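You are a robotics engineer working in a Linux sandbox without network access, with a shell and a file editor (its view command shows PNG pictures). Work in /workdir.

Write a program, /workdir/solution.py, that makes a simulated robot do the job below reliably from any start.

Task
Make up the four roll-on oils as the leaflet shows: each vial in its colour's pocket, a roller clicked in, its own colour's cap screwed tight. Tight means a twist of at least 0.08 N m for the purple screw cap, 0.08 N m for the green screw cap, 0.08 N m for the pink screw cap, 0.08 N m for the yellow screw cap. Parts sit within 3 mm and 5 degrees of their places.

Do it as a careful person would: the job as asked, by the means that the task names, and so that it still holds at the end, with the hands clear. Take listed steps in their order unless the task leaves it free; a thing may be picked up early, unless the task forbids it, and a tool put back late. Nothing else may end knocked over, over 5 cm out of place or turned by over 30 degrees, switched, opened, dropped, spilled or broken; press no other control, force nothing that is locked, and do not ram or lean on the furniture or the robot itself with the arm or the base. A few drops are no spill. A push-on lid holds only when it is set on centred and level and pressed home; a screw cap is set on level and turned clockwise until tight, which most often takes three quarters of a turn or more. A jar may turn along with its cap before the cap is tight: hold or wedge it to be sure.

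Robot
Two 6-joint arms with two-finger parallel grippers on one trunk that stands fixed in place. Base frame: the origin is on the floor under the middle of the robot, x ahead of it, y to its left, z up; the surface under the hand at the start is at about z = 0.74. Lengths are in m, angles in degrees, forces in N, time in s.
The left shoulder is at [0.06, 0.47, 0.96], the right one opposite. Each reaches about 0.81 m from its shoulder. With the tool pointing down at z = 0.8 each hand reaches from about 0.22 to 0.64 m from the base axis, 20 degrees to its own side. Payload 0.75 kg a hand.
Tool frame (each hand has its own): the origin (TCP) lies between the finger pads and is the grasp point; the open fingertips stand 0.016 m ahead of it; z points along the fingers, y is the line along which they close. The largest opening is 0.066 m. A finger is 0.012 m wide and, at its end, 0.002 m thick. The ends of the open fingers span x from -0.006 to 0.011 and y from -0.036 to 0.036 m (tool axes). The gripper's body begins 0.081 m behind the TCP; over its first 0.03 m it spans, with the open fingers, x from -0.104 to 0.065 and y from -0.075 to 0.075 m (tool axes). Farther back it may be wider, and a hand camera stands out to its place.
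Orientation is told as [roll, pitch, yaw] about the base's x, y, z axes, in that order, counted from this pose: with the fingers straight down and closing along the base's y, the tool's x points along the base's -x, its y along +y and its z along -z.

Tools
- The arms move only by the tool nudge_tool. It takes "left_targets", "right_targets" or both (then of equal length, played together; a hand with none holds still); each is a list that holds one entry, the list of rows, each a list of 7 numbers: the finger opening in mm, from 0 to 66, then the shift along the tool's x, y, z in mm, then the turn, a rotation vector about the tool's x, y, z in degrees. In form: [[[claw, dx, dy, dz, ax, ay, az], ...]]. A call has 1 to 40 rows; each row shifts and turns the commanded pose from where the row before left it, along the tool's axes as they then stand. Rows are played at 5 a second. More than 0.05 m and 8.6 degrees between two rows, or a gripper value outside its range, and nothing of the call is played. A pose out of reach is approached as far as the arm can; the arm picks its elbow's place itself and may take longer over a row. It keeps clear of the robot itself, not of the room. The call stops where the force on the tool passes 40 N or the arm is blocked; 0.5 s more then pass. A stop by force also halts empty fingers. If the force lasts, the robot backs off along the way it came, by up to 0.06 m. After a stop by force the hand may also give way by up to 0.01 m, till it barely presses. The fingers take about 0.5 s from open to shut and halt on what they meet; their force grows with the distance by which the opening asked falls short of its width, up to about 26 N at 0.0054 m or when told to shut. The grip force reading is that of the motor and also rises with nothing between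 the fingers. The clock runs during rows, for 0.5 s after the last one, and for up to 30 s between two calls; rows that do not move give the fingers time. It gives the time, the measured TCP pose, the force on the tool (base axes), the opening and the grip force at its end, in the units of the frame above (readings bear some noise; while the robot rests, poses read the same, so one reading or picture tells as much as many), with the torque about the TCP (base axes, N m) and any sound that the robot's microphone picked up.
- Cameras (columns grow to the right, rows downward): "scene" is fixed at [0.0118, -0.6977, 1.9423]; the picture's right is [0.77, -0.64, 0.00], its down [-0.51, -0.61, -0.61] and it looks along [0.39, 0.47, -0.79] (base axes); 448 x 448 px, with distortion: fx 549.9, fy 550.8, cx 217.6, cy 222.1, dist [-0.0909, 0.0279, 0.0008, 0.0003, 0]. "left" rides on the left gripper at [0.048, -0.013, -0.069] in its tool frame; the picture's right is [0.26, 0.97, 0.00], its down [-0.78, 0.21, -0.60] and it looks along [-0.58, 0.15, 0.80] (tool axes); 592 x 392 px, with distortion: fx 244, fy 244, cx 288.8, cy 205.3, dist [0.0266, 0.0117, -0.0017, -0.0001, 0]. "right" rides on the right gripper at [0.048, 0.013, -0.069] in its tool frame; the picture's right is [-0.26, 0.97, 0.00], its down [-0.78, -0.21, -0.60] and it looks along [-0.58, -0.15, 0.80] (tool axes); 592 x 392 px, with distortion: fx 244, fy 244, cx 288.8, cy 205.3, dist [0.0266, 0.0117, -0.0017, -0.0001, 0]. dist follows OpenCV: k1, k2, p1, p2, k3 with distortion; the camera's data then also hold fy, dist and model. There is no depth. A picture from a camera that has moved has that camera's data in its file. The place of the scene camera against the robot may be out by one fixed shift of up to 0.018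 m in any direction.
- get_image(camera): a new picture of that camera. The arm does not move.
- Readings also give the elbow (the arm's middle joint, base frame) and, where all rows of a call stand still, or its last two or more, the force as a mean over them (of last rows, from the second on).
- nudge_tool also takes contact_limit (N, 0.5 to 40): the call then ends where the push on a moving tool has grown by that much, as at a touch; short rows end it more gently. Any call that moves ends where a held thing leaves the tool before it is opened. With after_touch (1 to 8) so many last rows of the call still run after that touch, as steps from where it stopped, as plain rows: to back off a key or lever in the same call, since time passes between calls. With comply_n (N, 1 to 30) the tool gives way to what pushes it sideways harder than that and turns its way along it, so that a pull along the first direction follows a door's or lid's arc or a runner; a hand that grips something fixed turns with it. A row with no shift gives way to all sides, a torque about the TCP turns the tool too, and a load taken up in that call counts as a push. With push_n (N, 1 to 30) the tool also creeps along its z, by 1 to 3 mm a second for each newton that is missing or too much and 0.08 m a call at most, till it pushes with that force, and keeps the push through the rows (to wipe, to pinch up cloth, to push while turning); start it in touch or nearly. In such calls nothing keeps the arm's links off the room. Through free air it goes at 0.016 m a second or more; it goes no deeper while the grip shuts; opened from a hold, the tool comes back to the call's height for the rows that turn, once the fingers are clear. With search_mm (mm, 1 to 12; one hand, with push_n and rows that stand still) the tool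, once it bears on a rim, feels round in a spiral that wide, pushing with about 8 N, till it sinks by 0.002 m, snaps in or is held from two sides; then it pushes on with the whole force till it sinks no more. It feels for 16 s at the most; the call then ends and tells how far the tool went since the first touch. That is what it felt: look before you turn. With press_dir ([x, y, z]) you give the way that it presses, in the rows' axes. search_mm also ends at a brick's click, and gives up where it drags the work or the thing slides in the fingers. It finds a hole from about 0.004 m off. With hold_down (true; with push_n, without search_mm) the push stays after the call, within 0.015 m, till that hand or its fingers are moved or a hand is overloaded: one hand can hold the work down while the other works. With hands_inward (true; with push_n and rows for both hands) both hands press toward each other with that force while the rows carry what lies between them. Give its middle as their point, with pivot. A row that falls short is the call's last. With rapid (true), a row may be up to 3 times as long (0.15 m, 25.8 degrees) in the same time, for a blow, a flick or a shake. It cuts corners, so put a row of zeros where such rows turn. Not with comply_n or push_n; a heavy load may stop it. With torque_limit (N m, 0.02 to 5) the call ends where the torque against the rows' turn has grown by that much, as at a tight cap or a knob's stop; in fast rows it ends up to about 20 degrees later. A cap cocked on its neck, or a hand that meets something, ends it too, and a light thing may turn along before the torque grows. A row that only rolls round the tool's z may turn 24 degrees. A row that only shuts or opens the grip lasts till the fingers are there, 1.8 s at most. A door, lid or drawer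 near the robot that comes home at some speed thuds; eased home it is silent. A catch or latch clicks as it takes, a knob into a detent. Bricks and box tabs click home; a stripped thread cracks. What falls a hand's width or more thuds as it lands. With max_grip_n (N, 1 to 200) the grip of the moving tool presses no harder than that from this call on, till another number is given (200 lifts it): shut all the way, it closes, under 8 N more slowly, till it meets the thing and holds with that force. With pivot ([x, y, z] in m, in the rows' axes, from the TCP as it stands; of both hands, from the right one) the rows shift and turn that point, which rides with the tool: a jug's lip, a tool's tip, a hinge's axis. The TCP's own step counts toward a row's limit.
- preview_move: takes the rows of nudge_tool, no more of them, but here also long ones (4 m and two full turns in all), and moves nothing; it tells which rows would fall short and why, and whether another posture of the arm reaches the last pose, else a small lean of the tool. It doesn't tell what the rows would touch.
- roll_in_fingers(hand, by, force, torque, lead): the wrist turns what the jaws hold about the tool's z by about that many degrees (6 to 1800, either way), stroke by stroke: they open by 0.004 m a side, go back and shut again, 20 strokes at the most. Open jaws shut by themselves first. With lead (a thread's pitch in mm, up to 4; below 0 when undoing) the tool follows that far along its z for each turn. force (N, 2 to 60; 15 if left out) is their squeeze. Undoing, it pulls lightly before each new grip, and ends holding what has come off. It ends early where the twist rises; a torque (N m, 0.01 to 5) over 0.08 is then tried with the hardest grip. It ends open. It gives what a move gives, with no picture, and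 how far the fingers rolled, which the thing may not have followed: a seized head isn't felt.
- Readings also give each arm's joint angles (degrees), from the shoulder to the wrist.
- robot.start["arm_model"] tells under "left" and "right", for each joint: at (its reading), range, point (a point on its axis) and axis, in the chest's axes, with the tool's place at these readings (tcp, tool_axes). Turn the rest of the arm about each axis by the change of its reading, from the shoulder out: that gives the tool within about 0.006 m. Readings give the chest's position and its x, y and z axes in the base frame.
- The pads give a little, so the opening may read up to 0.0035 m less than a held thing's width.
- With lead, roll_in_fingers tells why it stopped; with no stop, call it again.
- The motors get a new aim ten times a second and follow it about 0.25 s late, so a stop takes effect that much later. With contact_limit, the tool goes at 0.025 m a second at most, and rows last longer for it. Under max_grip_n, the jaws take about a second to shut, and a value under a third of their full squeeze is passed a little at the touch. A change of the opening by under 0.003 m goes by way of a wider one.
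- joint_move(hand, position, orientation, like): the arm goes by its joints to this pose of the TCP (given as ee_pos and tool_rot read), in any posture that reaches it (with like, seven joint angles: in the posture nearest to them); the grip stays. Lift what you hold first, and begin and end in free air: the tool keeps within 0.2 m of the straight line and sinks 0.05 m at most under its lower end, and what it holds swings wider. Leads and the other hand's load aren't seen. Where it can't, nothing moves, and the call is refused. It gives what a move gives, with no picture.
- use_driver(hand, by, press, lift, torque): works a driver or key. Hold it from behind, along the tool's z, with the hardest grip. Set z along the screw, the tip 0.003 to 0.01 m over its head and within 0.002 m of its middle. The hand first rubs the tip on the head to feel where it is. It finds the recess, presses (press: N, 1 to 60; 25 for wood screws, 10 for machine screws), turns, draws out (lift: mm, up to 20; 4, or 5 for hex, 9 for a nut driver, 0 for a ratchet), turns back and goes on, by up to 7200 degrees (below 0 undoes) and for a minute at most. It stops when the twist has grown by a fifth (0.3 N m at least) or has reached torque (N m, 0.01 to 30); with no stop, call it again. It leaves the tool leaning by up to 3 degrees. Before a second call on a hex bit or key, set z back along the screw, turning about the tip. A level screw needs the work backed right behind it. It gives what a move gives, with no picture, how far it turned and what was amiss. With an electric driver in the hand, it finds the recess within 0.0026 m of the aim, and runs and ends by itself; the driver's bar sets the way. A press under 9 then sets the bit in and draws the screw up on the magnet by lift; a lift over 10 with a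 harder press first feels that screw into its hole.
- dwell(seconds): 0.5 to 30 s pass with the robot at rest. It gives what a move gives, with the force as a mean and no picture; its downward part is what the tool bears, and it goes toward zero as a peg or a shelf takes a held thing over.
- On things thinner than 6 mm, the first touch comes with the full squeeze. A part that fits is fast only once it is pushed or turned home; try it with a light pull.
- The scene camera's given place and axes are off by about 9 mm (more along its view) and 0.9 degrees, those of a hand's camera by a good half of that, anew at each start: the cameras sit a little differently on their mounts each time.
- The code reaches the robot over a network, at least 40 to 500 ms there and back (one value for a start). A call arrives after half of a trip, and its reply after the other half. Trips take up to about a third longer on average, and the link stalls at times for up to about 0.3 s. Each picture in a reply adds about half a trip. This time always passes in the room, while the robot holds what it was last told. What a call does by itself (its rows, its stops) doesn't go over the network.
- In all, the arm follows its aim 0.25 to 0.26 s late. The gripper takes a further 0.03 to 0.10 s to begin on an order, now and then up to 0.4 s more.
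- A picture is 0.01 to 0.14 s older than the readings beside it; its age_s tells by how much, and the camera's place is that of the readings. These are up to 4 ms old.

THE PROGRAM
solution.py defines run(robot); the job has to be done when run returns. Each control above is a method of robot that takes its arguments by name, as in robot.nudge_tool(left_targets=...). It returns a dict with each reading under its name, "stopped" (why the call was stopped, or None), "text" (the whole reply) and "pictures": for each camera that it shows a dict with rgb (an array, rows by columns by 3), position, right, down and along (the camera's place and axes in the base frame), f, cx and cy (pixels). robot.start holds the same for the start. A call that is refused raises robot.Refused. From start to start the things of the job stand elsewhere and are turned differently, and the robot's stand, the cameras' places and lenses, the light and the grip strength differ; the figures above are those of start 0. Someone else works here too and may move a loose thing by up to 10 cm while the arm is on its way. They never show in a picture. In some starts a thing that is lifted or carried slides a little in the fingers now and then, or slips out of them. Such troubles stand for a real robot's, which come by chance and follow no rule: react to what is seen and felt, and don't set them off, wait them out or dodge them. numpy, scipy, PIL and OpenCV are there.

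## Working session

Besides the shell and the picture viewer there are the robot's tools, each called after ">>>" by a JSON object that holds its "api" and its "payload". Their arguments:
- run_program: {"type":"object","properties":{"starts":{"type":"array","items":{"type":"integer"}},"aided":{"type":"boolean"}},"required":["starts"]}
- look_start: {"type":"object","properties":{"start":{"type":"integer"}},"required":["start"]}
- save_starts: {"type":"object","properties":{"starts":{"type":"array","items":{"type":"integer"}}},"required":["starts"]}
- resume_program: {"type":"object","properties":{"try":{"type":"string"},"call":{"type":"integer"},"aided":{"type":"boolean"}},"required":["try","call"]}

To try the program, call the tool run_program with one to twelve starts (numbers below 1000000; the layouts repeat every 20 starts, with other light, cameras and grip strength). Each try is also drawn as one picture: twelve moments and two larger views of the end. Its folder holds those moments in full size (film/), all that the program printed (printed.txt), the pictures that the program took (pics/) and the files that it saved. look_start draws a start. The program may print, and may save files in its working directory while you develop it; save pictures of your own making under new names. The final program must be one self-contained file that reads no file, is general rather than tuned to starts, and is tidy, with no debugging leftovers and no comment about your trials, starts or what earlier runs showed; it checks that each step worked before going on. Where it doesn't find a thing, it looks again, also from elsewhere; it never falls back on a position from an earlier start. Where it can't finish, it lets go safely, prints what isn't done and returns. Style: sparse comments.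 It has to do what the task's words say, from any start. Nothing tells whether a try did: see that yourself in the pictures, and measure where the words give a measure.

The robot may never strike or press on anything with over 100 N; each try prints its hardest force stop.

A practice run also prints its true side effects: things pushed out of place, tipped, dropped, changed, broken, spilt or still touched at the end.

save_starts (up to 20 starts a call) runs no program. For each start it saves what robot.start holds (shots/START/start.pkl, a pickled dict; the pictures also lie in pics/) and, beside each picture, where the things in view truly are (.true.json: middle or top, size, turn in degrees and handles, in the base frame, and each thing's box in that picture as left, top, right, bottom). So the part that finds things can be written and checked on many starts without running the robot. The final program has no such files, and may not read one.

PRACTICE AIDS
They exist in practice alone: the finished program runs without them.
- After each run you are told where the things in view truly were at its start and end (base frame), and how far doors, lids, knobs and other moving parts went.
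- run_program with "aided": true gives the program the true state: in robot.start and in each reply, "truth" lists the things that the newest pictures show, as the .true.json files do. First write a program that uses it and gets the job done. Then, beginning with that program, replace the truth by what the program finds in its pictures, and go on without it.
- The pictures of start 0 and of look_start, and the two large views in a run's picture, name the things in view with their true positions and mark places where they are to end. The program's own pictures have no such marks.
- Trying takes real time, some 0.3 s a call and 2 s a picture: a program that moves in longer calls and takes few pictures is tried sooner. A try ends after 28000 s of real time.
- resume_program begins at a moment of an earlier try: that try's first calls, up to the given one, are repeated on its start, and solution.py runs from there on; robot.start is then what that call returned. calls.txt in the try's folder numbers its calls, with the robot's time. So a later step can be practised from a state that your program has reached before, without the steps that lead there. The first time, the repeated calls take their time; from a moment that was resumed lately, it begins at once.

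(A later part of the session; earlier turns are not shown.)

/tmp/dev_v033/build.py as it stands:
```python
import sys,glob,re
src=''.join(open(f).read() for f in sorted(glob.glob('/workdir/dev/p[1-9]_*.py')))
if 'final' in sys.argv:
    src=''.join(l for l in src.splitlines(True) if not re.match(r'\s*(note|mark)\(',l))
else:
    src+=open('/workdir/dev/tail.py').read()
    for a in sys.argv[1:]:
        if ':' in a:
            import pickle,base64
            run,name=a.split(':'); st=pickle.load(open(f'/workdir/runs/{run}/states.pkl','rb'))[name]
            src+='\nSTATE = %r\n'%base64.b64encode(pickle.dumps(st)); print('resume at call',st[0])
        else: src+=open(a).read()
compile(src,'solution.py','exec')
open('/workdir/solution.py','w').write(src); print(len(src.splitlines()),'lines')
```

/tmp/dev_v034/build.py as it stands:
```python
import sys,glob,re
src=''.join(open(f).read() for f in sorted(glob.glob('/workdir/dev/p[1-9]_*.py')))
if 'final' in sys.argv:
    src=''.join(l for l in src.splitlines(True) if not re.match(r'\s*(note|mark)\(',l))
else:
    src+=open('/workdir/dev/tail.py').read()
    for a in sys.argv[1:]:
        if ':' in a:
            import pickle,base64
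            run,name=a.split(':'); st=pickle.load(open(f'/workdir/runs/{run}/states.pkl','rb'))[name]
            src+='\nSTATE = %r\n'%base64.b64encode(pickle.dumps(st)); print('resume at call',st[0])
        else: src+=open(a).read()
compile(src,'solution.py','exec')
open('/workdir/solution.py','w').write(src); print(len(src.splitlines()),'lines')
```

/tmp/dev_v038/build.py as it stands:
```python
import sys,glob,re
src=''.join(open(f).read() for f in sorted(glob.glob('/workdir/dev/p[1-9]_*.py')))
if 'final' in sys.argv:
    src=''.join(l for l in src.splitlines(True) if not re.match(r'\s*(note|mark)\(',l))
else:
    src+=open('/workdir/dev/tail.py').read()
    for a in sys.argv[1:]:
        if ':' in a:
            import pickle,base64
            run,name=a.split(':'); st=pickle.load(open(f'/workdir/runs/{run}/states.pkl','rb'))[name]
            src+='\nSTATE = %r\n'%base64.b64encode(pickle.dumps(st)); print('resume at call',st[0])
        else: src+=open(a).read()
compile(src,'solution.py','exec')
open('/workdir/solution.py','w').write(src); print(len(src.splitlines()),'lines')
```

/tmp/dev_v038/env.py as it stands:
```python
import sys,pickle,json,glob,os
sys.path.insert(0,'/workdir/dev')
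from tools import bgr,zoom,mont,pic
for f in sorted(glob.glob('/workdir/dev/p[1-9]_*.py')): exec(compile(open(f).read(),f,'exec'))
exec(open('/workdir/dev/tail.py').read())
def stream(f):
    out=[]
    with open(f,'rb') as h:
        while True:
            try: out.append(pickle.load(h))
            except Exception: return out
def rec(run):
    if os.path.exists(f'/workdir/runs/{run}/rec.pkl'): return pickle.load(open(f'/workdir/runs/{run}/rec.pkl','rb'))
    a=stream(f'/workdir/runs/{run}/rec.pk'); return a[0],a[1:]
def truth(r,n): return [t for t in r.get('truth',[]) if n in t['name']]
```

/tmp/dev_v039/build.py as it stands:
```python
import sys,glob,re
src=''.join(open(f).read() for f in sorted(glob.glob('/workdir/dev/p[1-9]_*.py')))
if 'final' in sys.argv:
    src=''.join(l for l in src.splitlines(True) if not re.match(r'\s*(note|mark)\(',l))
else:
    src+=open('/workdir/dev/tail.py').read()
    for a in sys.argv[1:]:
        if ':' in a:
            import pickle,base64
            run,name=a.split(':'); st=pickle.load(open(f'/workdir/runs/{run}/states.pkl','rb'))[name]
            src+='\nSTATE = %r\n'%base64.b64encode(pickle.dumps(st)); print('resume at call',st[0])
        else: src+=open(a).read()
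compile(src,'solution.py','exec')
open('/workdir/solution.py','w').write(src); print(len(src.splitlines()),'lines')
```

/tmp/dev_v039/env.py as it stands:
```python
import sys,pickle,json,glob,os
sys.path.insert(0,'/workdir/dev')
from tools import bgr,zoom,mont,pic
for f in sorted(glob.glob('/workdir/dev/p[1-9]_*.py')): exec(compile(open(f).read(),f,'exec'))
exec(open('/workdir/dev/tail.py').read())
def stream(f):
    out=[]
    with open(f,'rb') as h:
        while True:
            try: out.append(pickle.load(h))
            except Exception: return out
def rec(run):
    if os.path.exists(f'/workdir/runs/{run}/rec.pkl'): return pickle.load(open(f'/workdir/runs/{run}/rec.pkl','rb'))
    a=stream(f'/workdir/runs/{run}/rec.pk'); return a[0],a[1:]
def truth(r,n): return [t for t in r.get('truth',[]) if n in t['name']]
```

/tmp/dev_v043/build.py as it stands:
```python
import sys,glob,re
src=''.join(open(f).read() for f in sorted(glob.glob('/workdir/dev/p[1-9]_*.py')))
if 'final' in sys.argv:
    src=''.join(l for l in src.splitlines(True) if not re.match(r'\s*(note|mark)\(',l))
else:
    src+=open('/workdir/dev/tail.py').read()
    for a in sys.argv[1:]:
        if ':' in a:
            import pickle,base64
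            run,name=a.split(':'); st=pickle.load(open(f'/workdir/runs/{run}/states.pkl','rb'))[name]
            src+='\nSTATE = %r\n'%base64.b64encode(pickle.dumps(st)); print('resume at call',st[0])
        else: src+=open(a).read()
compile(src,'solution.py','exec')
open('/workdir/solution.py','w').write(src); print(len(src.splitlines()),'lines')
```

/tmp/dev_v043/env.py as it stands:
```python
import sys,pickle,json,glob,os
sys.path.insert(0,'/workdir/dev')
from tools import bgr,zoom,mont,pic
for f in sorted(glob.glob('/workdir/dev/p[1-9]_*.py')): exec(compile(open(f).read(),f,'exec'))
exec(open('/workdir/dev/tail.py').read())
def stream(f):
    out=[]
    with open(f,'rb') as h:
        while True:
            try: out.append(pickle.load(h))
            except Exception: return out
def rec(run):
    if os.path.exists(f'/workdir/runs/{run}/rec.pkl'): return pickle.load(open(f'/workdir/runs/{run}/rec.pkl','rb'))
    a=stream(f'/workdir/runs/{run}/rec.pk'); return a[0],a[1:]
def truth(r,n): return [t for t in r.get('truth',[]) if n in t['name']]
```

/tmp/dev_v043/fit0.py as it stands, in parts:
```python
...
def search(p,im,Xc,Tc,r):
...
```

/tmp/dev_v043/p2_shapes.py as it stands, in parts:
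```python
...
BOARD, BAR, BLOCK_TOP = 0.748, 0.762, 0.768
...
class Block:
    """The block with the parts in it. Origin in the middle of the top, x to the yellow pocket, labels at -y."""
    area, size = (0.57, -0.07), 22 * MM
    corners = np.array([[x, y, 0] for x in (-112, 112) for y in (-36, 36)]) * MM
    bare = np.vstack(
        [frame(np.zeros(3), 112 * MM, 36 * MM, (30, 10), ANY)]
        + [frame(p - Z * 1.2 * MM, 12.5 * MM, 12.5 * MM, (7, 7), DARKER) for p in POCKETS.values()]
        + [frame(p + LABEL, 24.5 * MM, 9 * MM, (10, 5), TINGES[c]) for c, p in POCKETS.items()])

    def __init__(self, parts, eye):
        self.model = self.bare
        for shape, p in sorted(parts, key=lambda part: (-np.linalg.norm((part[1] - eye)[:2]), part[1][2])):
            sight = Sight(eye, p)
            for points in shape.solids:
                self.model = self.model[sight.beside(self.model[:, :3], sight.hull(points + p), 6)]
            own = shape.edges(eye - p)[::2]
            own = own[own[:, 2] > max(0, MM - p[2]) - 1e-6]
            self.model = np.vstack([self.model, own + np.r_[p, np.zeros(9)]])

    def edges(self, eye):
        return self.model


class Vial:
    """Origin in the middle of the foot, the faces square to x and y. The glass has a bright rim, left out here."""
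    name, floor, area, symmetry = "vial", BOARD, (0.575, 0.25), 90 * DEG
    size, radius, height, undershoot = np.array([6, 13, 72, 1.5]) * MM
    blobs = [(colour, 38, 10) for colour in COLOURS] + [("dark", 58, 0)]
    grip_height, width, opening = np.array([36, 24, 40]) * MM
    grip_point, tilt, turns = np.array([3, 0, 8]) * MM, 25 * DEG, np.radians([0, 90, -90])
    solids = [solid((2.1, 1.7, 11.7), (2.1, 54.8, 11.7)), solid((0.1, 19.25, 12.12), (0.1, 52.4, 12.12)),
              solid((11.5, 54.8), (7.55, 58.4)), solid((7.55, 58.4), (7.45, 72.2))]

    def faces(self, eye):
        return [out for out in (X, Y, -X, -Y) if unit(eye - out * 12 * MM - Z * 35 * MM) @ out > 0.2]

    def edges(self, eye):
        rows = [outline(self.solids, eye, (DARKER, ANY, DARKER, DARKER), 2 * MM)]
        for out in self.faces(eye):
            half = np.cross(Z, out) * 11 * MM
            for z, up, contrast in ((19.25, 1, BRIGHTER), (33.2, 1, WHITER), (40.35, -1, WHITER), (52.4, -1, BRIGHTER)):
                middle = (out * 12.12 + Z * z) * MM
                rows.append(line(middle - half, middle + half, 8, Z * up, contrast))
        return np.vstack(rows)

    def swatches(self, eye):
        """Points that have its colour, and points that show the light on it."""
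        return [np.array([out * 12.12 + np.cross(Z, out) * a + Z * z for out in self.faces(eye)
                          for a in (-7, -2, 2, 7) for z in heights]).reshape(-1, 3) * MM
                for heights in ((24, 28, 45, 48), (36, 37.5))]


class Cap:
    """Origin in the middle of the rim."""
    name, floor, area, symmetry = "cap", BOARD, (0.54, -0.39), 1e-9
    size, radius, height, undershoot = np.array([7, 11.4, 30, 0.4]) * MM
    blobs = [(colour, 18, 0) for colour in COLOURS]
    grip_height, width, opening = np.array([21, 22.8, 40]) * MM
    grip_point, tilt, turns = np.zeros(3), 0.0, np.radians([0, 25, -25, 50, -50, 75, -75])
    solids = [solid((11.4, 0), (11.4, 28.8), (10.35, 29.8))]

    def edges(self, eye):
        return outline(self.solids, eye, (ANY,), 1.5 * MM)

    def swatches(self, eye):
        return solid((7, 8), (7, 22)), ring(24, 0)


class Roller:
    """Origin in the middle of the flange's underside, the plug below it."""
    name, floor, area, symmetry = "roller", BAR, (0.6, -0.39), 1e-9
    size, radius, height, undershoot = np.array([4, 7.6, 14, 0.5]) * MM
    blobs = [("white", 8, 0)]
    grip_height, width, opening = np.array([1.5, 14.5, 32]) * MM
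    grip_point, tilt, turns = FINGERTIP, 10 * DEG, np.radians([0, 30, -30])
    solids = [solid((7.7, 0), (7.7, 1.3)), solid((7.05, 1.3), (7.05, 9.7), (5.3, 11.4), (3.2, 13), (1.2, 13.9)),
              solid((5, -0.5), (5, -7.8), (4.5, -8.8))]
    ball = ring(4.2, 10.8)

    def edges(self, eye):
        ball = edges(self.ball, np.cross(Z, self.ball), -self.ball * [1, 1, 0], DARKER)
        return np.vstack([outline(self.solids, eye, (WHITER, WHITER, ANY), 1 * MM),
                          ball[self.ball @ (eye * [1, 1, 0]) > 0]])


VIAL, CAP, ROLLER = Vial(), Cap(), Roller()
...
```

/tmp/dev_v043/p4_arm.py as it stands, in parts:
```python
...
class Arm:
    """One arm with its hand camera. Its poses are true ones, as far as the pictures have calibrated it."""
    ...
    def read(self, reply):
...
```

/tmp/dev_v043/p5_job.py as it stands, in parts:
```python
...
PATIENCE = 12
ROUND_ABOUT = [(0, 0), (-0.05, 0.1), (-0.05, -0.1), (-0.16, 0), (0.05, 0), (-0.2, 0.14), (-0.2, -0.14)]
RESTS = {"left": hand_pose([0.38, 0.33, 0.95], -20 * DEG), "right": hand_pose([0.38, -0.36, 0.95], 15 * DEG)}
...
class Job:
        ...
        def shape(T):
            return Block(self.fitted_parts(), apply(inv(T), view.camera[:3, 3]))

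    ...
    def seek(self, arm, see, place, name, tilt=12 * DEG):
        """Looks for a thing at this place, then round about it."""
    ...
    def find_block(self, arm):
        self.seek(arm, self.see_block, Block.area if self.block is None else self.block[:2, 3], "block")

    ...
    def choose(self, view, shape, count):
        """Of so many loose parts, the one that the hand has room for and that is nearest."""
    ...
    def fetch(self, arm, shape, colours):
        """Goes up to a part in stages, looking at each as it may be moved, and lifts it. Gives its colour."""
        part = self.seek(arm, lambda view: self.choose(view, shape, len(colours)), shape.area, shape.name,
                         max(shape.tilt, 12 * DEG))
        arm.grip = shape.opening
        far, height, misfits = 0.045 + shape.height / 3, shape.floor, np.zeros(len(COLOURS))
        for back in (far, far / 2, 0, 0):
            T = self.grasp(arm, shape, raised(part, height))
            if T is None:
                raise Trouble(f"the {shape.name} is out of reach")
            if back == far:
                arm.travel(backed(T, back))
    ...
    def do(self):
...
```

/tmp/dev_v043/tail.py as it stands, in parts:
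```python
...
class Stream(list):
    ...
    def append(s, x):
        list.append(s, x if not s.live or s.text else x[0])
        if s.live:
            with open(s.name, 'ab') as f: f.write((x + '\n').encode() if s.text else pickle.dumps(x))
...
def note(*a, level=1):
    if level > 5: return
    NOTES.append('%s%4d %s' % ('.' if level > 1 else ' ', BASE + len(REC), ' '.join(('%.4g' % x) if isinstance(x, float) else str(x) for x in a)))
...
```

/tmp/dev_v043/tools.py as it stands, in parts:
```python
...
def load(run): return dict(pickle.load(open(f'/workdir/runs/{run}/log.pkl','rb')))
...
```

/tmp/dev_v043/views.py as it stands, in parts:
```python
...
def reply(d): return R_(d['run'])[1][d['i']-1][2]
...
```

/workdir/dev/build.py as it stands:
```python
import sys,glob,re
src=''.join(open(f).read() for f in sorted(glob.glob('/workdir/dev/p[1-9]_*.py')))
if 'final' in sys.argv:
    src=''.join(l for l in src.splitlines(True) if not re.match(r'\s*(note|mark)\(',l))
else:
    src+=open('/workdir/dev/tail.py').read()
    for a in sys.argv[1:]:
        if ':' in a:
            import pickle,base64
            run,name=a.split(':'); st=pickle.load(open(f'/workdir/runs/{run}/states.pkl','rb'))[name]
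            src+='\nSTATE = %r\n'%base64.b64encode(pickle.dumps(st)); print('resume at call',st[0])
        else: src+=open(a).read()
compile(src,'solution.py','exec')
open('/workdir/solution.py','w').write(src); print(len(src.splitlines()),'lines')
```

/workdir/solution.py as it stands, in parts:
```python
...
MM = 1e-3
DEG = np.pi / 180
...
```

```bash
cd /workdir/dev; python3 ends.py '043*'; cd ..; grep -e TROUBLE -e RETRY -e MOVED -e STOPPED runs/043*/notes.txt | cut -c1-160; python3 - <<'E'
import glob,re,numpy as np,collections
# margins of the vision checks
S=collections.defaultdict(list)
for f in glob.glob('runs/03[89]*/notes.txt')+glob.glob('runs/04[23]*/notes.txt'):
    run=f.split('/')[1]
    L=open(f).read().splitlines()
    for i,l in enumerate(L):
        n=l.split()[0] if l.split() else ''
        m=re.search(r' mount (\w+) ([\d.]+)',l)
        if m: S['mount'].append((float(m[2]),run,n))
        m=re.search(r' held (\d+) (\d+) .*\] ([\d.]+)',l)
        if m: S['held '+('roller' if float(m[3])<.016 else 'vial/cap')].append((int(m[1])/int(m[2]),run,n))
        m=re.search(r'  block (\d+) (\d+) (\d+)',l)
        if m and not (i+1<len(L) and '  block' in L[i+1]): S['block'].append((int(m[2])/max(1,int(m[3])),run,n)); S['blockhits'].append((int(m[2]),run,n))
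        m=re.search(r' part (\w+) \[.*?\] (\d+) (\d+)',l)
        if m and any(' near ' in x for x in L[i+1:i+3]): S['again '+m[1]].append((int(m[2])/max(1,int(m[3])),run,n))
        m=re.search(r'cap on (\d+) (\d+)',l)
        if m: S['capon'].append((int(m[1])/max(1,int(m[2])),run,n)); S['caponhits'].append((int(m[1]),run,n))
        m=re.search(r' colour \w+ \[(.*?)\]',l)
        if m:
            a=np.sort(np.array(m[1].split(),float))
            if a.any(): S['colour ratio'].append((a[1]/max(a[0],.01),run,n))
for k,v in S.items():
    v.sort(); print(k,len(v),'p1 %.2f p50 %.2f'%(v[len(v)//100][0],v[len(v)//2][0]),[(round(a,2),b[4:],c) for a,b,c in v[:3]])
E
```

```text
start140 pu d0.2 y-2 t0 r39 c40|gr d0.9 y-2 t0 r39 c40|pi d0.7 y0 t0 r39 c40|ye d0.8 y-1 t0 r39 c40 {'snap': 4} T 0 R 0
start143 pu d0.4 y-1 t0 r39 c40|gr d0.7 y-2 t0 r39 c40|pi d0.2 y-1 t0 r39 c40|ye d0.4 y-1 t0 r39 c40 {'snap': 4} T 1 R 0
start145 pu d0.1 y-1 t0 r39 c40|gr d0.3 y-1 t0 r39 c40|pi d0.5 y-1 t0 r39 c40|ye d0.2 y-1 t0 r39 c40 {'snap': 4} T 0 R 0
start148 pu d0.4 y-1 t0 r39 c40|gr d0.2 y-1 t0 r39 c40|pi d0.7 y-1 t0 r39 c40|ye d0.4 y-2 t0 r39 c40 {'snap': 4} T 0 R 0
start149 pu d0.1 y-2 t0 r39 c40|gr d0.7 y-1 t0 r39 c40|pi d0.5 y-2 t0 r39 c40|ye d0.3 y-2 t0 r39 c40 {'snap': 4} T 0 R 0
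start150 pu d0.4 y-2 t0 r39 c40|gr d0.3 y-2 t0 r39 c40|pi d0.7 y-3 t0 r39 c40|ye d0.7 y-2 t0 r39 c40 {'snap': 4} T 0 R 0
start155 pu d0.3 y-2 t0 r39 c40|gr d0.9 y-1 t0 r39 c40|pi d1.0 y-2 t0 r39 c40|ye d0.3 y-1 t0 r39 c40 {'snap': 4} T 0 R 0
start157 pu d0.1 y-2 t0 r39 c40|gr d0.3 y-1 t0 r39 c40|pi d0.5 y-2 t0 r39 c40|ye d0.3 y-1 t0 r39 c40 {'snap': 4} T 0 R 1
start164 pu d0.8 y-1 t0 r39 c40|gr d0.5 y-2 t0 r39 c40|pi d0.3 y-1 t0 r39 c40|ye d0.3 y-1 t0 r39 c40 {'snap': 4} T 1 R 0
start166 pu d0.4 y-2 t0 r39 c40|gr d1.0 y-1 t0 r39 c40|pi d0.9 y-2 t0 r39 c40|ye d0.8 y-2 t0 r39 c40 {'snap': 4} T 0 R 2
start172 pu d0.9 y-1 t0 r39 c40|gr d0.4 y-1 t0 r39 c40|pi d0.4 y-2 t0 r39 c40|ye d0.8 y-1 t0 r39 c40 {'snap': 4} T 0 R 0
start178 pu d0.2 y-2 t0 r39 c40|gr d1.1 y-1 t0 r39 c40|pi d0.7 y-1 t0 r39 c40|ye d0.4 y-2 t0 r39 c40 {'snap': 4} T 0 R 1
runs/043_start143/notes.txt:  266 TROUBLE put_cap the cap is no longer where it was 
runs/043_start157/notes.txt:  113 RETRY vial
runs/043_start164/notes.txt:  270 TROUBLE put_cap the cap is no longer where it was 
runs/043_start166/notes.txt:  182 RETRY roller
runs/043_start166/notes.txt:  189 RETRY roller
runs/043_start178/notes.txt:  106 RETRY vial
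mount 80 p1 0.95 p50 0.99 [(0.95, 'start104', '14'), (0.97, 'start116', '14'), (0.97, 'start119', '7')]
block 2494 p1 0.11 p50 0.87 [(0.03, 'start1005', '412'), (0.06, 'start157', '467'), (0.07, 'start178', '529')]
blockhits 2494 p1 23.00 p50 159.00 [(11, 'start164', '85'), (12, 'start1058', '19'), (13, 'start1051', '331')]
again vial 501 p1 0.73 p50 0.93 [(0.71, 'start1041', '82'), (0.72, 'start1000', '79'), (0.72, 'start1000', '131')]
colour ratio 332 p1 2.96 p50 9.00 [(np.float64(2.57), 'start1051', '381'), (np.float64(2.74), 'start1058', '272'), (np.float64(2.79), 'start1051', '562')]
held vial/cap 1445 p1 0.64 p50 0.86 [(0.36, 'start1052', '549'), (0.5, 'start178', '106'), (0.55, 'start1005', '558')]
again roller 494 p1 0.72 p50 0.91 [(0.39, 'start155', '252'), (0.65, 'start155', '193'), (0.67, 'start155', '224')]
held roller 675 p1 0.54 p50 0.78 [(0.44, 'start1000', '173'), (0.45, 'start1000', '171'), (0.49, 'start1000', '225')]
again cap 508 p1 0.76 p50 0.92 [(0.69, 'start1000', '460'), (0.7, 'start1000', '374'), (0.72, 'start104', '352')]
capon 640 p1 0.74 p50 0.91 [(0.66, 'start1030', '326'), (0.67, 'start119', '654'), (0.71, 'start148', '594')]
caponhits 640 p1 64.00 p50 78.00 [(57, 'start1030', '326'), (58, 'start119', '654'), (61, 'start128', '401')]
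```

```bash
cd /workdir/dev; python3 - <<'E'
def sub(f,*pairs):
    s=open(f).read()
    for a,b in pairs:
        assert s.count(a)==1,(f,a,s.count(a))
        s=s.replace(a,b)
    open(f,'w').write(s)
sub('p2_shapes.py',
("    area, size = (0.57, -0.07), 22 * MM\n","    size = 22 * MM\n"),
('name, floor, area, symmetry = "vial", BOARD, (0.575, 0.25), 90 * DEG','name, floor, symmetry = "vial", BOARD, 90 * DEG'),
('name, floor, area, symmetry = "cap", BOARD, (0.54, -0.39), 1e-9','name, floor, symmetry = "cap", BOARD, 1e-9'),
('name, floor, area, symmetry = "roller", BAR, (0.6, -0.39), 1e-9','name, floor, symmetry = "roller", BAR, 1e-9'))
sub('p5_job.py',
("ROUND_ABOUT = [","""# Where a hand's camera is aimed first and next; places to act on come from the pictures alone.
FIRST_LOOK = {"block": (0.57, -0.07), "vial": (0.575, 0.25), "roller": (0.6, -0.39), "cap": (0.54, -0.39)}
ROUND_ABOUT = ["""),
("Block.area if self.block is None","FIRST_LOOK[\"block\"] if self.block is None"),
("""        part = self.seek(arm, lambda view: self.choose(view, shape, len(colours)), shape.area, shape.name,
""","""        part = self.seek(arm, lambda view: self.choose(view, shape, len(colours)), FIRST_LOOK[shape.name], shape.name,
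"""))
E
cd ..; python3 dev/build.py final; awk 'length>120' solution.py; grep -n -e 'note' -e 'mark' -e 'truth' -e 'show' -e 'open(' -e 'pickle' -e '#' -e 'print' solution.py; sed -n '/^# -* the job/,/^    # -* seeing/p' solution.py | head -75
```

```text
1416 lines
25:# ---------------------------------------------------------------- poses
111:# ---------------------------------------------------------------- shapes
244:        """Points that have its colour, and points that show the light on it."""
310:# ---------------------------------------------------------------- pictures
574:# ---------------------------------------------------------------- arms
838:# ---------------------------------------------------------------- the job
842:# Where a hand's camera is aimed first and next; places to act on come from the pictures alone.
893:    # ------------------------------------------------------------ seeing
1047:    # ------------------------------------------------------------ fetching and carrying
1170:    # ------------------------------------------------------------ the block
1230:    # ------------------------------------------------------------ vials, rollers and caps
1364:    # ------------------------------------------------------------ the whole
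1383:                print(trouble)
1403:                print(trouble)
1412:                    print(f"not done: the {colour} {what}")
# ---------------------------------------------------------------- the job

STROKE, TORQUE = 260 * DEG, 0.16
PATIENCE = 12
# Where a hand's camera is aimed first and next; places to act on come from the pictures alone.
FIRST_LOOK = {"block": (0.57, -0.07), "vial": (0.575, 0.25), "roller": (0.6, -0.39), "cap": (0.54, -0.39)}
ROUND_ABOUT = [(0, 0), (-0.05, 0.1), (-0.05, -0.1), (-0.16, 0), (0.05, 0), (-0.2, 0.14), (-0.2, -0.14)]
RESTS = {"left": hand_pose([0.38, 0.33, 0.95], -20 * DEG), "right": hand_pose([0.38, -0.36, 0.95], 15 * DEG)}


def turned_near(shape, T, yaw):
    """The same upright part, with its x as near to that heading as its symmetry allows."""
    return upright(T[:3, 3], yaw + wrap(heading(T[:3, 0]) - yaw, shape.symmetry))


def clearance(grasp, shape, others):
    """How far the open hand stays from these other parts on its way to a grasp."""
    points = np.vstack([apply(backed(grasp, back), hand_points(shape.opening)) for back in (0, 0.015, 0.03, 0.05)])
    gaps = [np.maximum(np.linalg.norm(points[:, :2] - T[:2, 3], axis=1) - 1.15 * shape.radius,
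                       points[:, 2] - T[2, 3] - shape.height).min() for T in others]
    return min(gaps, default=1)


def dragged(block, point, goal):
    """Where the block ends when this point of it is pulled straight to the goal."""
    centre, yaw = block[:3, 3], heading(block[:3, 0])
    for left in range(20, 0, -1):
        lever = rot(Z * yaw) @ point
        pull = (goal - centre - lever) * [1, 1, 0] / left
        slide = (0.1 ** 2 * pull + lever * (lever @ pull)) / (0.1 ** 2 + lever @ lever)
        centre, yaw = centre + slide, yaw + (lever[0] * slide[1] - lever[1] * slide[0]) / 0.1 ** 2
    return upright(centre, yaw)


class Load:
    """A part in the fingers: how it sits there now, and how and where it was taken."""

    def __init__(self, arm, shape, part):
        self.shape, self.joints = shape, arm.joints
        self.held = self.taken = inv(arm.pose) @ part
        self.misses = 0


class Job:
    def __init__(self, robot):
        self.left, self.right = Arm(robot, "left"), Arm(robot, "right")
        self.block = self.load = self.working = None
        self.awake, self.brought = set(), False
        self.vials, self.rollers, self.tight, self.caps = set(), set(), set(), {}
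        self.retrying, self.chance = False, np.random.default_rng(0)

    def vary(self, size=None):
        """Nothing at first, but between -1 and 1 after a trouble, so that the next attempt differs."""
        return self.retrying * self.chance.uniform(-1, 1, size)

    # ------------------------------------------------------------ seeing
```

```bash
cd /workdir; cat > dev/x42.py <<'E'


def experiment(robot):
    global checkpoint
    checkpoint = lambda job, name: name
    job = Job(robot)
    fetch, nudge = job.fetch, Arm.nudge
    count, armed = collections.Counter(), []
    rng = np.random.default_rng(int(abs(robot.start["left_ee_pos"][0]) * 1e4))

    def fetch2(arm, shape, colours):
        colour = fetch(arm, shape, colours)
        count[shape.name] += 1
        if shape is not ROLLER and count[shape.name] == 2:
            armed.append(rng.uniform(0.3, 0.6))
        return colour

    def nudge2(arm, rows):
        if armed:
            k = int(armed.pop() * len(rows))
            rows = [[arm.opening / MM + 6 if k <= i < k + 4 else r[0], *r[1:]] for i, r in enumerate(rows)]
            try:
                nudge(arm, rows)
            finally:
                note("INJECT", k, len(rows), [(t["name"], t["centre"], t["tilt"]) for t in arm.reply["truth"] if job.load.shape.name in t["name"]])
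        else:
            nudge(arm, rows)

    job.fetch, Arm.nudge = fetch2, nudge2
    job.do()
E
python3 dev/build.py dev/x42.py
```

```text
1552 lines
```

>>> {"api": "run_program", "payload": {"starts": [121,123,125,128,130,133], "aided": true}}

```text
start 121: the program ran to its end; ended at 1132 s after 651 calls; force stops 0; side effects: none; picture: runs/044_start121/film.png
truly, at the start (base frame, m): slate filling block middle [0.589, -0.055, 0.754], turned -64.0 degrees; mint oil vial middle [0.547, 0.302, 0.784], turned -89.0 degrees; rose oil vial middle [0.627, 0.303, 0.784], turned -89.0 degrees; roller ball middle [0.616, -0.323, 0.764], turned -101.0 degrees; purple screw cap middle [0.519, -0.407, 0.763], turned -101.0 degrees; roller ball middle [0.607, -0.372, 0.764], turned -101.0 degrees; green screw cap middle [0.538, -0.305, 0.763], turned -101.0 degrees; roller ball middle [0.598, -0.421, 0.764], turned -101.0 degrees; pink screw cap middle [0.509, -0.458, 0.763], turned -101.0 degrees; roller ball middle [0.588, -0.471, 0.764], turned -101.0 degrees; yellow screw cap middle [0.529, -0.356, 0.763], turned -101.0 degrees; roller board middle [0.553, -0.387, 0.751], turned -101.0 degrees
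truly, at the end (base frame, m): slate filling block middle [0.326, -0.069, 0.754], turned -151.0 degrees; lavender oil vial middle [0.4, -0.037, 0.788], turned -153.0 degrees; mint oil vial middle [0.353, -0.063, 0.788], turned -153.0 degrees; rose oil vial middle [0.306, -0.089, 0.788], turned -153.0 degrees; lemon oil vial middle [0.259, -0.115, 0.788], turned -152.0 degrees; purple screw cap middle [0.4, -0.037, 0.828], turned -59.0 degrees; roller ball middle [0.306, -0.089, 0.827], turned -54.0 degrees; green screw cap middle [0.353, -0.063, 0.828], turned -63.0 degrees; roller ball middle [0.353, -0.063, 0.827], turned -52.0 degrees; pink screw cap middle [0.306, -0.089, 0.828], turned -40.0 degrees; roller ball middle [0.4, -0.037, 0.827], turned -50.0 degrees; yellow screw cap middle [0.259, -0.115, 0.828], turned -49.0 degrees; roller board middle [0.555, -0.388, 0.751], turned -101.0 degrees; oil bottle board middle [0.577, 0.257, 0.744], turned -89.0 degrees
the vial has slipped out of the fingers
the cap has slipped out of the fingers

start 123: the program ran to its end; ended at 434 s after 206 calls; force stops 0; side effects: none; picture: runs/044_start123/film.png
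truly, at the start (base frame, m): slate filling block middle [0.585, -0.021, 0.754], turned -86.0 degrees; lavender oil vial middle [0.624, 0.198, 0.784], turned -92.0 degrees; mint oil vial middle [0.547, 0.291, 0.784], turned -92.0 degrees; rose oil vial middle [0.627, 0.288, 0.784], turned -92.0 degrees; lemon oil vial middle [0.544, 0.201, 0.784], turned -92.0 degrees; roller ball middle [0.609, -0.314, 0.764], turned -90.0 degrees; purple screw cap middle [0.528, -0.414, 0.763], turned -90.0 degrees; roller ball middle [0.608, -0.364, 0.764], turned -90.0 degrees; green screw cap middle [0.529, -0.31, 0.763], turned -90.0 degrees; roller ball middle [0.608, -0.414, 0.764], turned -90.0 degrees; pink screw cap middle [0.528, -0.466, 0.763], turned -90.0 degrees; roller ball middle [0.608, -0.464, 0.764], turned -90.0 degrees; yellow screw cap middle [0.528, -0.362, 0.763], turned -90.0 degrees; oil bottle board middle [0.576, 0.245, 0.744], turned -92.0 degrees; roller board middle [0.558, -0.388, 0.751], turned -90.0 degrees
truly, at the end (base frame, m): slate filling block middle [0.326, -0.073, 0.754], turned -154.0 degrees; lavender oil vial middle [0.403, -0.045, 0.788], turned -155.0 degrees; mint oil vial middle [0.354, -0.068, 0.788], turned -154.0 degrees; rose oil vial middle [0.305, -0.092, 0.788], turned -154.0 degrees; lemon oil vial middle [0.457, 0.067, 0.752], turned 61.0 degrees; roller ball middle [0.609, -0.314, 0.764], turned -90.0 degrees; purple screw cap middle [0.528, -0.414, 0.763], turned -90.0 degrees; roller ball middle [0.608, -0.364, 0.764], turned -90.0 degrees; green screw cap middle [0.529, -0.31, 0.763], turned -90.0 degrees; roller ball middle [0.608, -0.414, 0.764], turned -90.0 degrees; pink screw cap middle [0.528, -0.466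, 0.763], turned -90.0 degrees; roller ball middle [0.608, -0.464, 0.764], turned -90.0 degrees; yellow screw cap middle [0.528, -0.362, 0.763], turned -90.0 degrees; roller board middle [0.558, -0.388, 0.751], turned -90.0 degrees; oil bottle board middle [0.576, 0.245, 0.744], turned -92.0 degrees
the vial has slipped out of the fingers
no vial is to be seen
no vial is to be seen
no vial is to be seen
not done: the purple vial has no roller
not done: the purple cap is not screwed tight
not done: the green vial has no roller
not done: the green cap is not screwed tight
not done: the pink vial has no roller
not done: the pink cap is not screwed tight
not done: the yellow vial is not in its pocket
not done: the yellow vial has no roller
not done: the yellow cap is not screwed tight

start 125: the program ran to its end; ended at 1269 s after 643 calls; force stops 0; side effects: none; picture: runs/044_start125/film.png
truly, at the start (base frame, m): slate filling block middle [0.544, -0.045, 0.754], turned -66.0 degrees; lavender oil vial middle [0.603, 0.215, 0.784], turned -92.0 degrees; mint oil vial middle [0.527, 0.308, 0.784], turned -92.0 degrees; rose oil vial middle [0.607, 0.304, 0.784], turned -92.0 degrees; lemon oil vial middle [0.523, 0.218, 0.784], turned -92.0 degrees; roller ball middle [0.615, -0.315, 0.764], turned -90.0 degrees; purple screw cap middle [0.535, -0.416, 0.763], turned -90.0 degrees; roller ball middle [0.615, -0.365, 0.764], turned -90.0 degrees; green screw cap middle [0.535, -0.312, 0.763], turned -90.0 degrees; roller ball middle [0.615, -0.415, 0.764], turned -90.0 degrees; pink screw cap middle [0.535, -0.468, 0.763], turned -90.0 degrees; roller ball middle [0.615, -0.465, 0.764], turned -90.0 degrees; yellow screw cap middle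 [0.535, -0.364, 0.763], turned -90.0 degrees; oil bottle board middle [0.555, 0.262, 0.744], turned -92.0 degrees; roller board middle [0.565, -0.39, 0.751], turned -90.0 degrees
truly, at the end (base frame, m): slate filling block middle [0.332, -0.076, 0.754], turned -145.0 degrees; lavender oil vial middle [0.403, -0.036, 0.788], turned -145.0 degrees; mint oil vial middle [0.358, -0.067, 0.788], turned -146.0 degrees; rose oil vial middle [0.314, -0.098, 0.788], turned -146.0 degrees; lemon oil vial middle [0.271, -0.13, 0.788], turned -147.0 degrees; roller ball middle [0.271, -0.13, 0.827], turned -48.0 degrees; purple screw cap middle [0.467, -0.2, 0.752], turned 18.0 degrees; roller ball middle [0.314, -0.098, 0.827], turned -47.0 degrees; green screw cap middle [0.358, -0.067, 0.828], turned -53.0 degrees; roller ball middle [0.358, -0.067, 0.827], turned -43.0 degrees; pink screw cap middle [0.314, -0.098, 0.828], turned -35.0 degrees; roller ball middle [0.403, -0.036, 0.827], turned -39.0 degrees; yellow screw cap middle [0.271, -0.13, 0.828], turned -72.0 degrees; oil bottle board middle [0.555, 0.262, 0.744], turned -92.0 degrees; roller board middle [0.566, -0.39, 0.751], turned -90.0 degrees
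the vial has slipped out of the fingers
the cap has slipped out of the fingers
no cap is to be seen
no cap is to be seen
no cap is to be seen
not done: the purple cap is not screwed tight

start 128: the program ran to its end; ended at 1210 s after 681 calls; force stops 0; side effects: none; picture: runs/044_start128/film.png
truly, at the start (base frame, m): slate filling block middle [0.572, -0.056, 0.754], turned -82.0 degrees; lavender oil vial middle [0.615, 0.205, 0.784], turned -90.0 degrees; mint oil vial middle [0.535, 0.295, 0.784], turned -90.0 degrees; rose oil vial middle [0.615, 0.295, 0.784], turned -90.0 degrees; lemon oil vial middle [0.535, 0.205, 0.784], turned -90.0 degrees; roller ball middle [0.592, -0.317, 0.764], turned -83.0 degrees; purple screw cap middle [0.524, -0.426, 0.763], turned -83.0 degrees; roller ball middle [0.598, -0.367, 0.764], turned -83.0 degrees; green screw cap middle [0.512, -0.323, 0.763], turned -83.0 degrees; roller ball middle [0.604, -0.416, 0.764], turned -83.0 degrees; pink screw cap middle [0.53, -0.478, 0.763], turned -83.0 degrees; roller ball middle [0.609, -0.466, 0.764], turned -83.0 degrees; yellow screw cap middle [0.518, -0.375, 0.763], turned -83.0 degrees; roller board middle [0.551, -0.397, 0.751], turned -83.0 degrees; oil bottle board middle [0.565, 0.25, 0.744], turned -90.0 degrees
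truly, at the end (base frame, m): slate filling block middle [0.336, -0.071, 0.754], turned -156.0 degrees; lavender oil vial middle [0.413, -0.045, 0.788], turned -156.0 degrees; mint oil vial middle [0.364, -0.067, 0.788], turned -156.0 degrees; rose oil vial middle [0.315, -0.089, 0.788], turned -157.0 degrees; lemon oil vial middle [0.266, -0.112, 0.788], turned -157.0 degrees; purple screw cap middle [0.413, -0.045, 0.828], turned -33.0 degrees; roller ball middle [0.364, -0.067, 0.827], turned -41.0 degrees; green screw cap middle [0.364, -0.067, 0.828], turned -46.0 degrees; roller ball middle [0.413, -0.045, 0.827], turned -39.0 degrees; pink screw cap middle [0.315, -0.089, 0.828], turned -35.0 degrees; roller ball middle [0.315, -0.089, 0.827], turned -30.0 degrees; yellow screw cap middle [0.266, -0.112, 0.828], turned -40.0 degrees; roller board middle [0.553, -0.397, 0.751], turned -84.0 degrees; oil bottle board middle [0.565, 0.25, 0.744], turned -90.0 degrees
the vial has slipped out of the fingers
the cap has slipped out of the fingers
the cap is no longer where it was

start 130: the program ran to its end; ended at 503 s after 227 calls; force stops 0; side effects: none; picture: runs/044_start130/film.png
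truly, at the start (base frame, m): slate filling block middle [0.543, -0.093, 0.754], turned -100.0 degrees; lavender oil vial middle [0.603, 0.2, 0.784], turned -93.0 degrees; mint oil vial middle [0.528, 0.294, 0.784], turned -93.0 degrees; rose oil vial middle [0.608, 0.29, 0.784], turned -93.0 degrees; lemon oil vial middle [0.523, 0.204, 0.784], turned -93.0 degrees; roller ball middle [0.601, -0.305, 0.764], turned -94.0 degrees; purple screw cap middle [0.514, -0.401, 0.763], turned -94.0 degrees; roller ball middle [0.597, -0.355, 0.764], turned -94.0 degrees; green screw cap middle [0.521, -0.297, 0.763], turned -94.0 degrees; roller ball middle [0.594, -0.405, 0.764], turned -94.0 degrees; pink screw cap middle [0.511, -0.453, 0.763], turned -94.0 degrees; roller ball middle [0.591, -0.455, 0.764], turned -94.0 degrees; yellow screw cap middle [0.518, -0.349, 0.763], turned -94.0 degrees; oil bottle board middle [0.555, 0.248, 0.744], turned -93.0 degrees; roller board middle [0.546, -0.377, 0.751], turned -94.0 degrees
truly, at the end (base frame, m): slate filling block middle [0.33, -0.067, 0.754], turned -166.0 degrees; lavender oil vial middle [0.41, -0.055, 0.788], turned -166.0 degrees; mint oil vial middle [0.358, -0.068, 0.788], turned -166.0 degrees; rose oil vial middle [0.305, -0.081, 0.788], turned -166.0 degrees; lemon oil vial middle [0.382, 0.01, 0.764], turned -138.0 degrees; roller ball middle [0.601, -0.305, 0.764], turned -94.0 degrees; purple screw cap middle [0.514, -0.401, 0.763], turned -94.0 degrees; roller ball middle [0.597, -0.355, 0.764], turned -94.0 degrees; green screw cap middle [0.521, -0.297, 0.763], turned -94.0 degrees; roller ball middle [0.594, -0.405, 0.764], turned -94.0 degrees; pink screw cap middle [0.511, -0.453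, 0.763], turned -94.0 degrees; roller ball middle [0.591, -0.455, 0.764], turned -94.0 degrees; yellow screw cap middle [0.518, -0.349, 0.763], turned -94.0 degrees; roller board middle [0.546, -0.377, 0.751], turned -94.0 degrees; oil bottle board middle [0.555, 0.248, 0.744], turned -93.0 degrees
the vial has slipped out of the fingers
no vial is to be seen
no vial is to be seen
no vial is to be seen
not done: the purple vial has no roller
not done: the purple cap is not screwed tight
not done: the green vial has no roller
not done: the green cap is not screwed tight
not done: the pink vial has no roller
not done: the pink cap is not screwed tight
not done: the yellow vial is not in its pocket
not done: the yellow vial has no roller
not done: the yellow cap is not screwed tight

start 133: the program ran to its end; ended at 436 s after 217 calls; force stops 0; side effects: none; picture: runs/044_start133/film.png
truly, at the start (base frame, m): slate filling block middle [0.562, -0.074, 0.754], turned -84.0 degrees; lavender oil vial middle [0.607, 0.193, 0.784], turned -99.0 degrees; mint oil vial middle [0.542, 0.294, 0.784], turned -99.0 degrees; rose oil vial middle [0.621, 0.282, 0.784], turned -99.0 degrees; lemon oil vial middle [0.528, 0.205, 0.784], turned -99.0 degrees; roller ball middle [0.606, -0.323, 0.764], turned -97.0 degrees; purple screw cap middle [0.514, -0.413, 0.763], turned -97.0 degrees; roller ball middle [0.599, -0.372, 0.764], turned -97.0 degrees; green screw cap middle [0.527, -0.31, 0.763], turned -97.0 degrees; roller ball middle [0.593, -0.422, 0.764], turned -97.0 degrees; pink screw cap middle [0.507, -0.464, 0.763], turned -97.0 degrees; roller ball middle [0.587, -0.471, 0.764], turned -97.0 degrees; yellow screw cap middle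 [0.52, -0.361, 0.763], turned -97.0 degrees; roller board middle [0.547, -0.391, 0.751], turned -97.0 degrees
truly, at the end (base frame, m): slate filling block middle [0.329, -0.075, 0.754], turned -154.0 degrees; lavender oil vial middle [0.405, -0.047, 0.788], turned -154.0 degrees; mint oil vial middle [0.356, -0.07, 0.788], turned -154.0 degrees; rose oil vial middle [0.307, -0.094, 0.788], turned -154.0 degrees; lemon oil vial middle [0.403, 0.132, 0.752], turned -117.0 degrees; roller ball middle [0.606, -0.323, 0.764], turned -97.0 degrees; purple screw cap middle [0.514, -0.413, 0.763], turned -97.0 degrees; roller ball middle [0.599, -0.372, 0.764], turned -97.0 degrees; green screw cap middle [0.527, -0.31, 0.763], turned -97.0 degrees; roller ball middle [0.593, -0.422, 0.764], turned -97.0 degrees; pink screw cap middle [0.507, -0.464, 0.763], turned -97.0 degrees; roller ball middle [0.587, -0.471, 0.764], turned -97.0 degrees; yellow screw cap middle [0.52, -0.361, 0.763], turned -97.0 degrees; roller board middle [0.547, -0.391, 0.751], turned -97.0 degrees; oil bottle board middle [0.564, 0.245, 0.744], turned -99.0 degrees
the vial has slipped out of the fingers
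no vial is to be seen
no vial is to be seen
no vial is to be seen
not done: the purple vial has no roller
not done: the purple cap is not screwed tight
not done: the green vial has no roller
not done: the green cap is not screwed tight
not done: the pink vial has no roller
not done: the pink cap is not screwed tight
not done: the yellow vial is not in its pocket
not done: the yellow vial has no roller
not done: the yellow cap is not screwed tight
```

```bash
cd /workdir && python3 dev/build.py final && wc -l solution.py && python3 -m py_compile solution.py && grep -n -i -E "truth|inject|debug|open\(|pickle|imwrite|\.save|TODO" solution.py | head -20; sed -n 1,120p solution.py
```

```text
1416 lines
1416 solution.py
"""Makes up four roll-on oils: vials into their pockets, rollers clicked in, caps screwed tight."""
import collections
import functools
import itertools

import cv2
import numpy as np
from scipy.spatial.transform import Rotation

MM = 1e-3
DEG = np.pi / 180
X, Y, Z = np.eye(3)
DOWN = np.diag([-1.0, 1.0, -1.0])
COLOURS = ("purple", "green", "pink", "yellow")


class Trouble(Exception):
    """A step has not worked and may be tried again."""


class Missing(Trouble):
    """A thing is nowhere to be seen or reached."""


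# ---------------------------------------------------------------- poses

def skew(w):
    return np.array([[0, -w[2], w[1]], [w[2], 0, -w[0]], [-w[1], w[0], 0]])


def rot(w):
    angle = np.linalg.norm(w)
    if angle < 1e-12:
        return np.eye(3)
    k = skew(w) / angle
    return np.eye(3) + np.sin(angle) * k + (1 - np.cos(angle)) * k @ k


def rotvec(R):
    return Rotation.from_matrix(R).as_rotvec()


def unit(v):
    return v / np.maximum(np.linalg.norm(v, axis=-1, keepdims=True), 1e-12)


def pose(p=(0, 0, 0), R=np.eye(3)):
    T = np.eye(4)
    T[:3, :3], T[:3, 3] = R, p
    return T


def inv(T):
    return pose(-T[:3, :3].T @ T[:3, 3], T[:3, :3].T)


def apply(T, points):
    return np.asarray(points) @ T[:3, :3].T + T[:3, 3]


def shifted(T, d):
    return pose(T[:3, 3] + d, T[:3, :3])


def stepped(T, step):
    return pose(T[:3, 3] + step[:3], rot(step[3:]) @ T[:3, :3])


def gap(A, B):
    """The step that takes pose A to pose B."""
    return np.r_[B[:3, 3] - A[:3, 3], rotvec(B[:3, :3] @ A[:3, :3].T)]


def heading(v):
    return np.arctan2(v[1], v[0])


def wrap(angle, period=2 * np.pi):
    return (angle + period / 2) % period - period / 2


def upright(p, yaw=0.0):
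    return pose(p, rot(Z * yaw))


def raised(T, z):
    return shifted(T, Z * (z - T[2, 3]))


def levelled(T, z):
    return upright([T[0, 3], T[1, 3], z], heading(T[:3, 0]))


def backed(T, distance):
    return T @ pose(-Z * distance)


def apart(A, B):
    return np.linalg.norm(A[:2, 3] - B[:2, 3])


def lean_of(T):
    return np.arccos(min(abs(T[2, 2]), 1))


def hand_pose(p, yaw, tilt=0.0, point=np.zeros(3)):
    """Fingers down, then tipped forward by tilt towards the heading yaw, with this point of the tool at p."""
    return pose(p, rot(Z * yaw) @ rot(-Y * tilt) @ DOWN) @ pose(-point)


# ---------------------------------------------------------------- shapes

BOARD, BAR, BLOCK_TOP = 0.748, 0.762, 0.768
POCKETS = {c: np.array([54 * (i - 1.5), 8, 0]) * MM for i, c in enumerate(COLOURS)}
LABEL = np.array([0, -30, 0.5]) * MM
POCKET_DEPTH = 16 * MM
FINGERTIP = np.array([3.7, 0, 15]) * MM
VIAL_HEIGHT, PLUG, CAP_LOOSE, CAP_TIGHT, PITCH = np.array([72, 9, 67.3, 61.3, 3]) * MM

ANY, DARKER, BRIGHTER = np.zeros(3), -unit(np.ones(3)), unit(np.ones(3))
```

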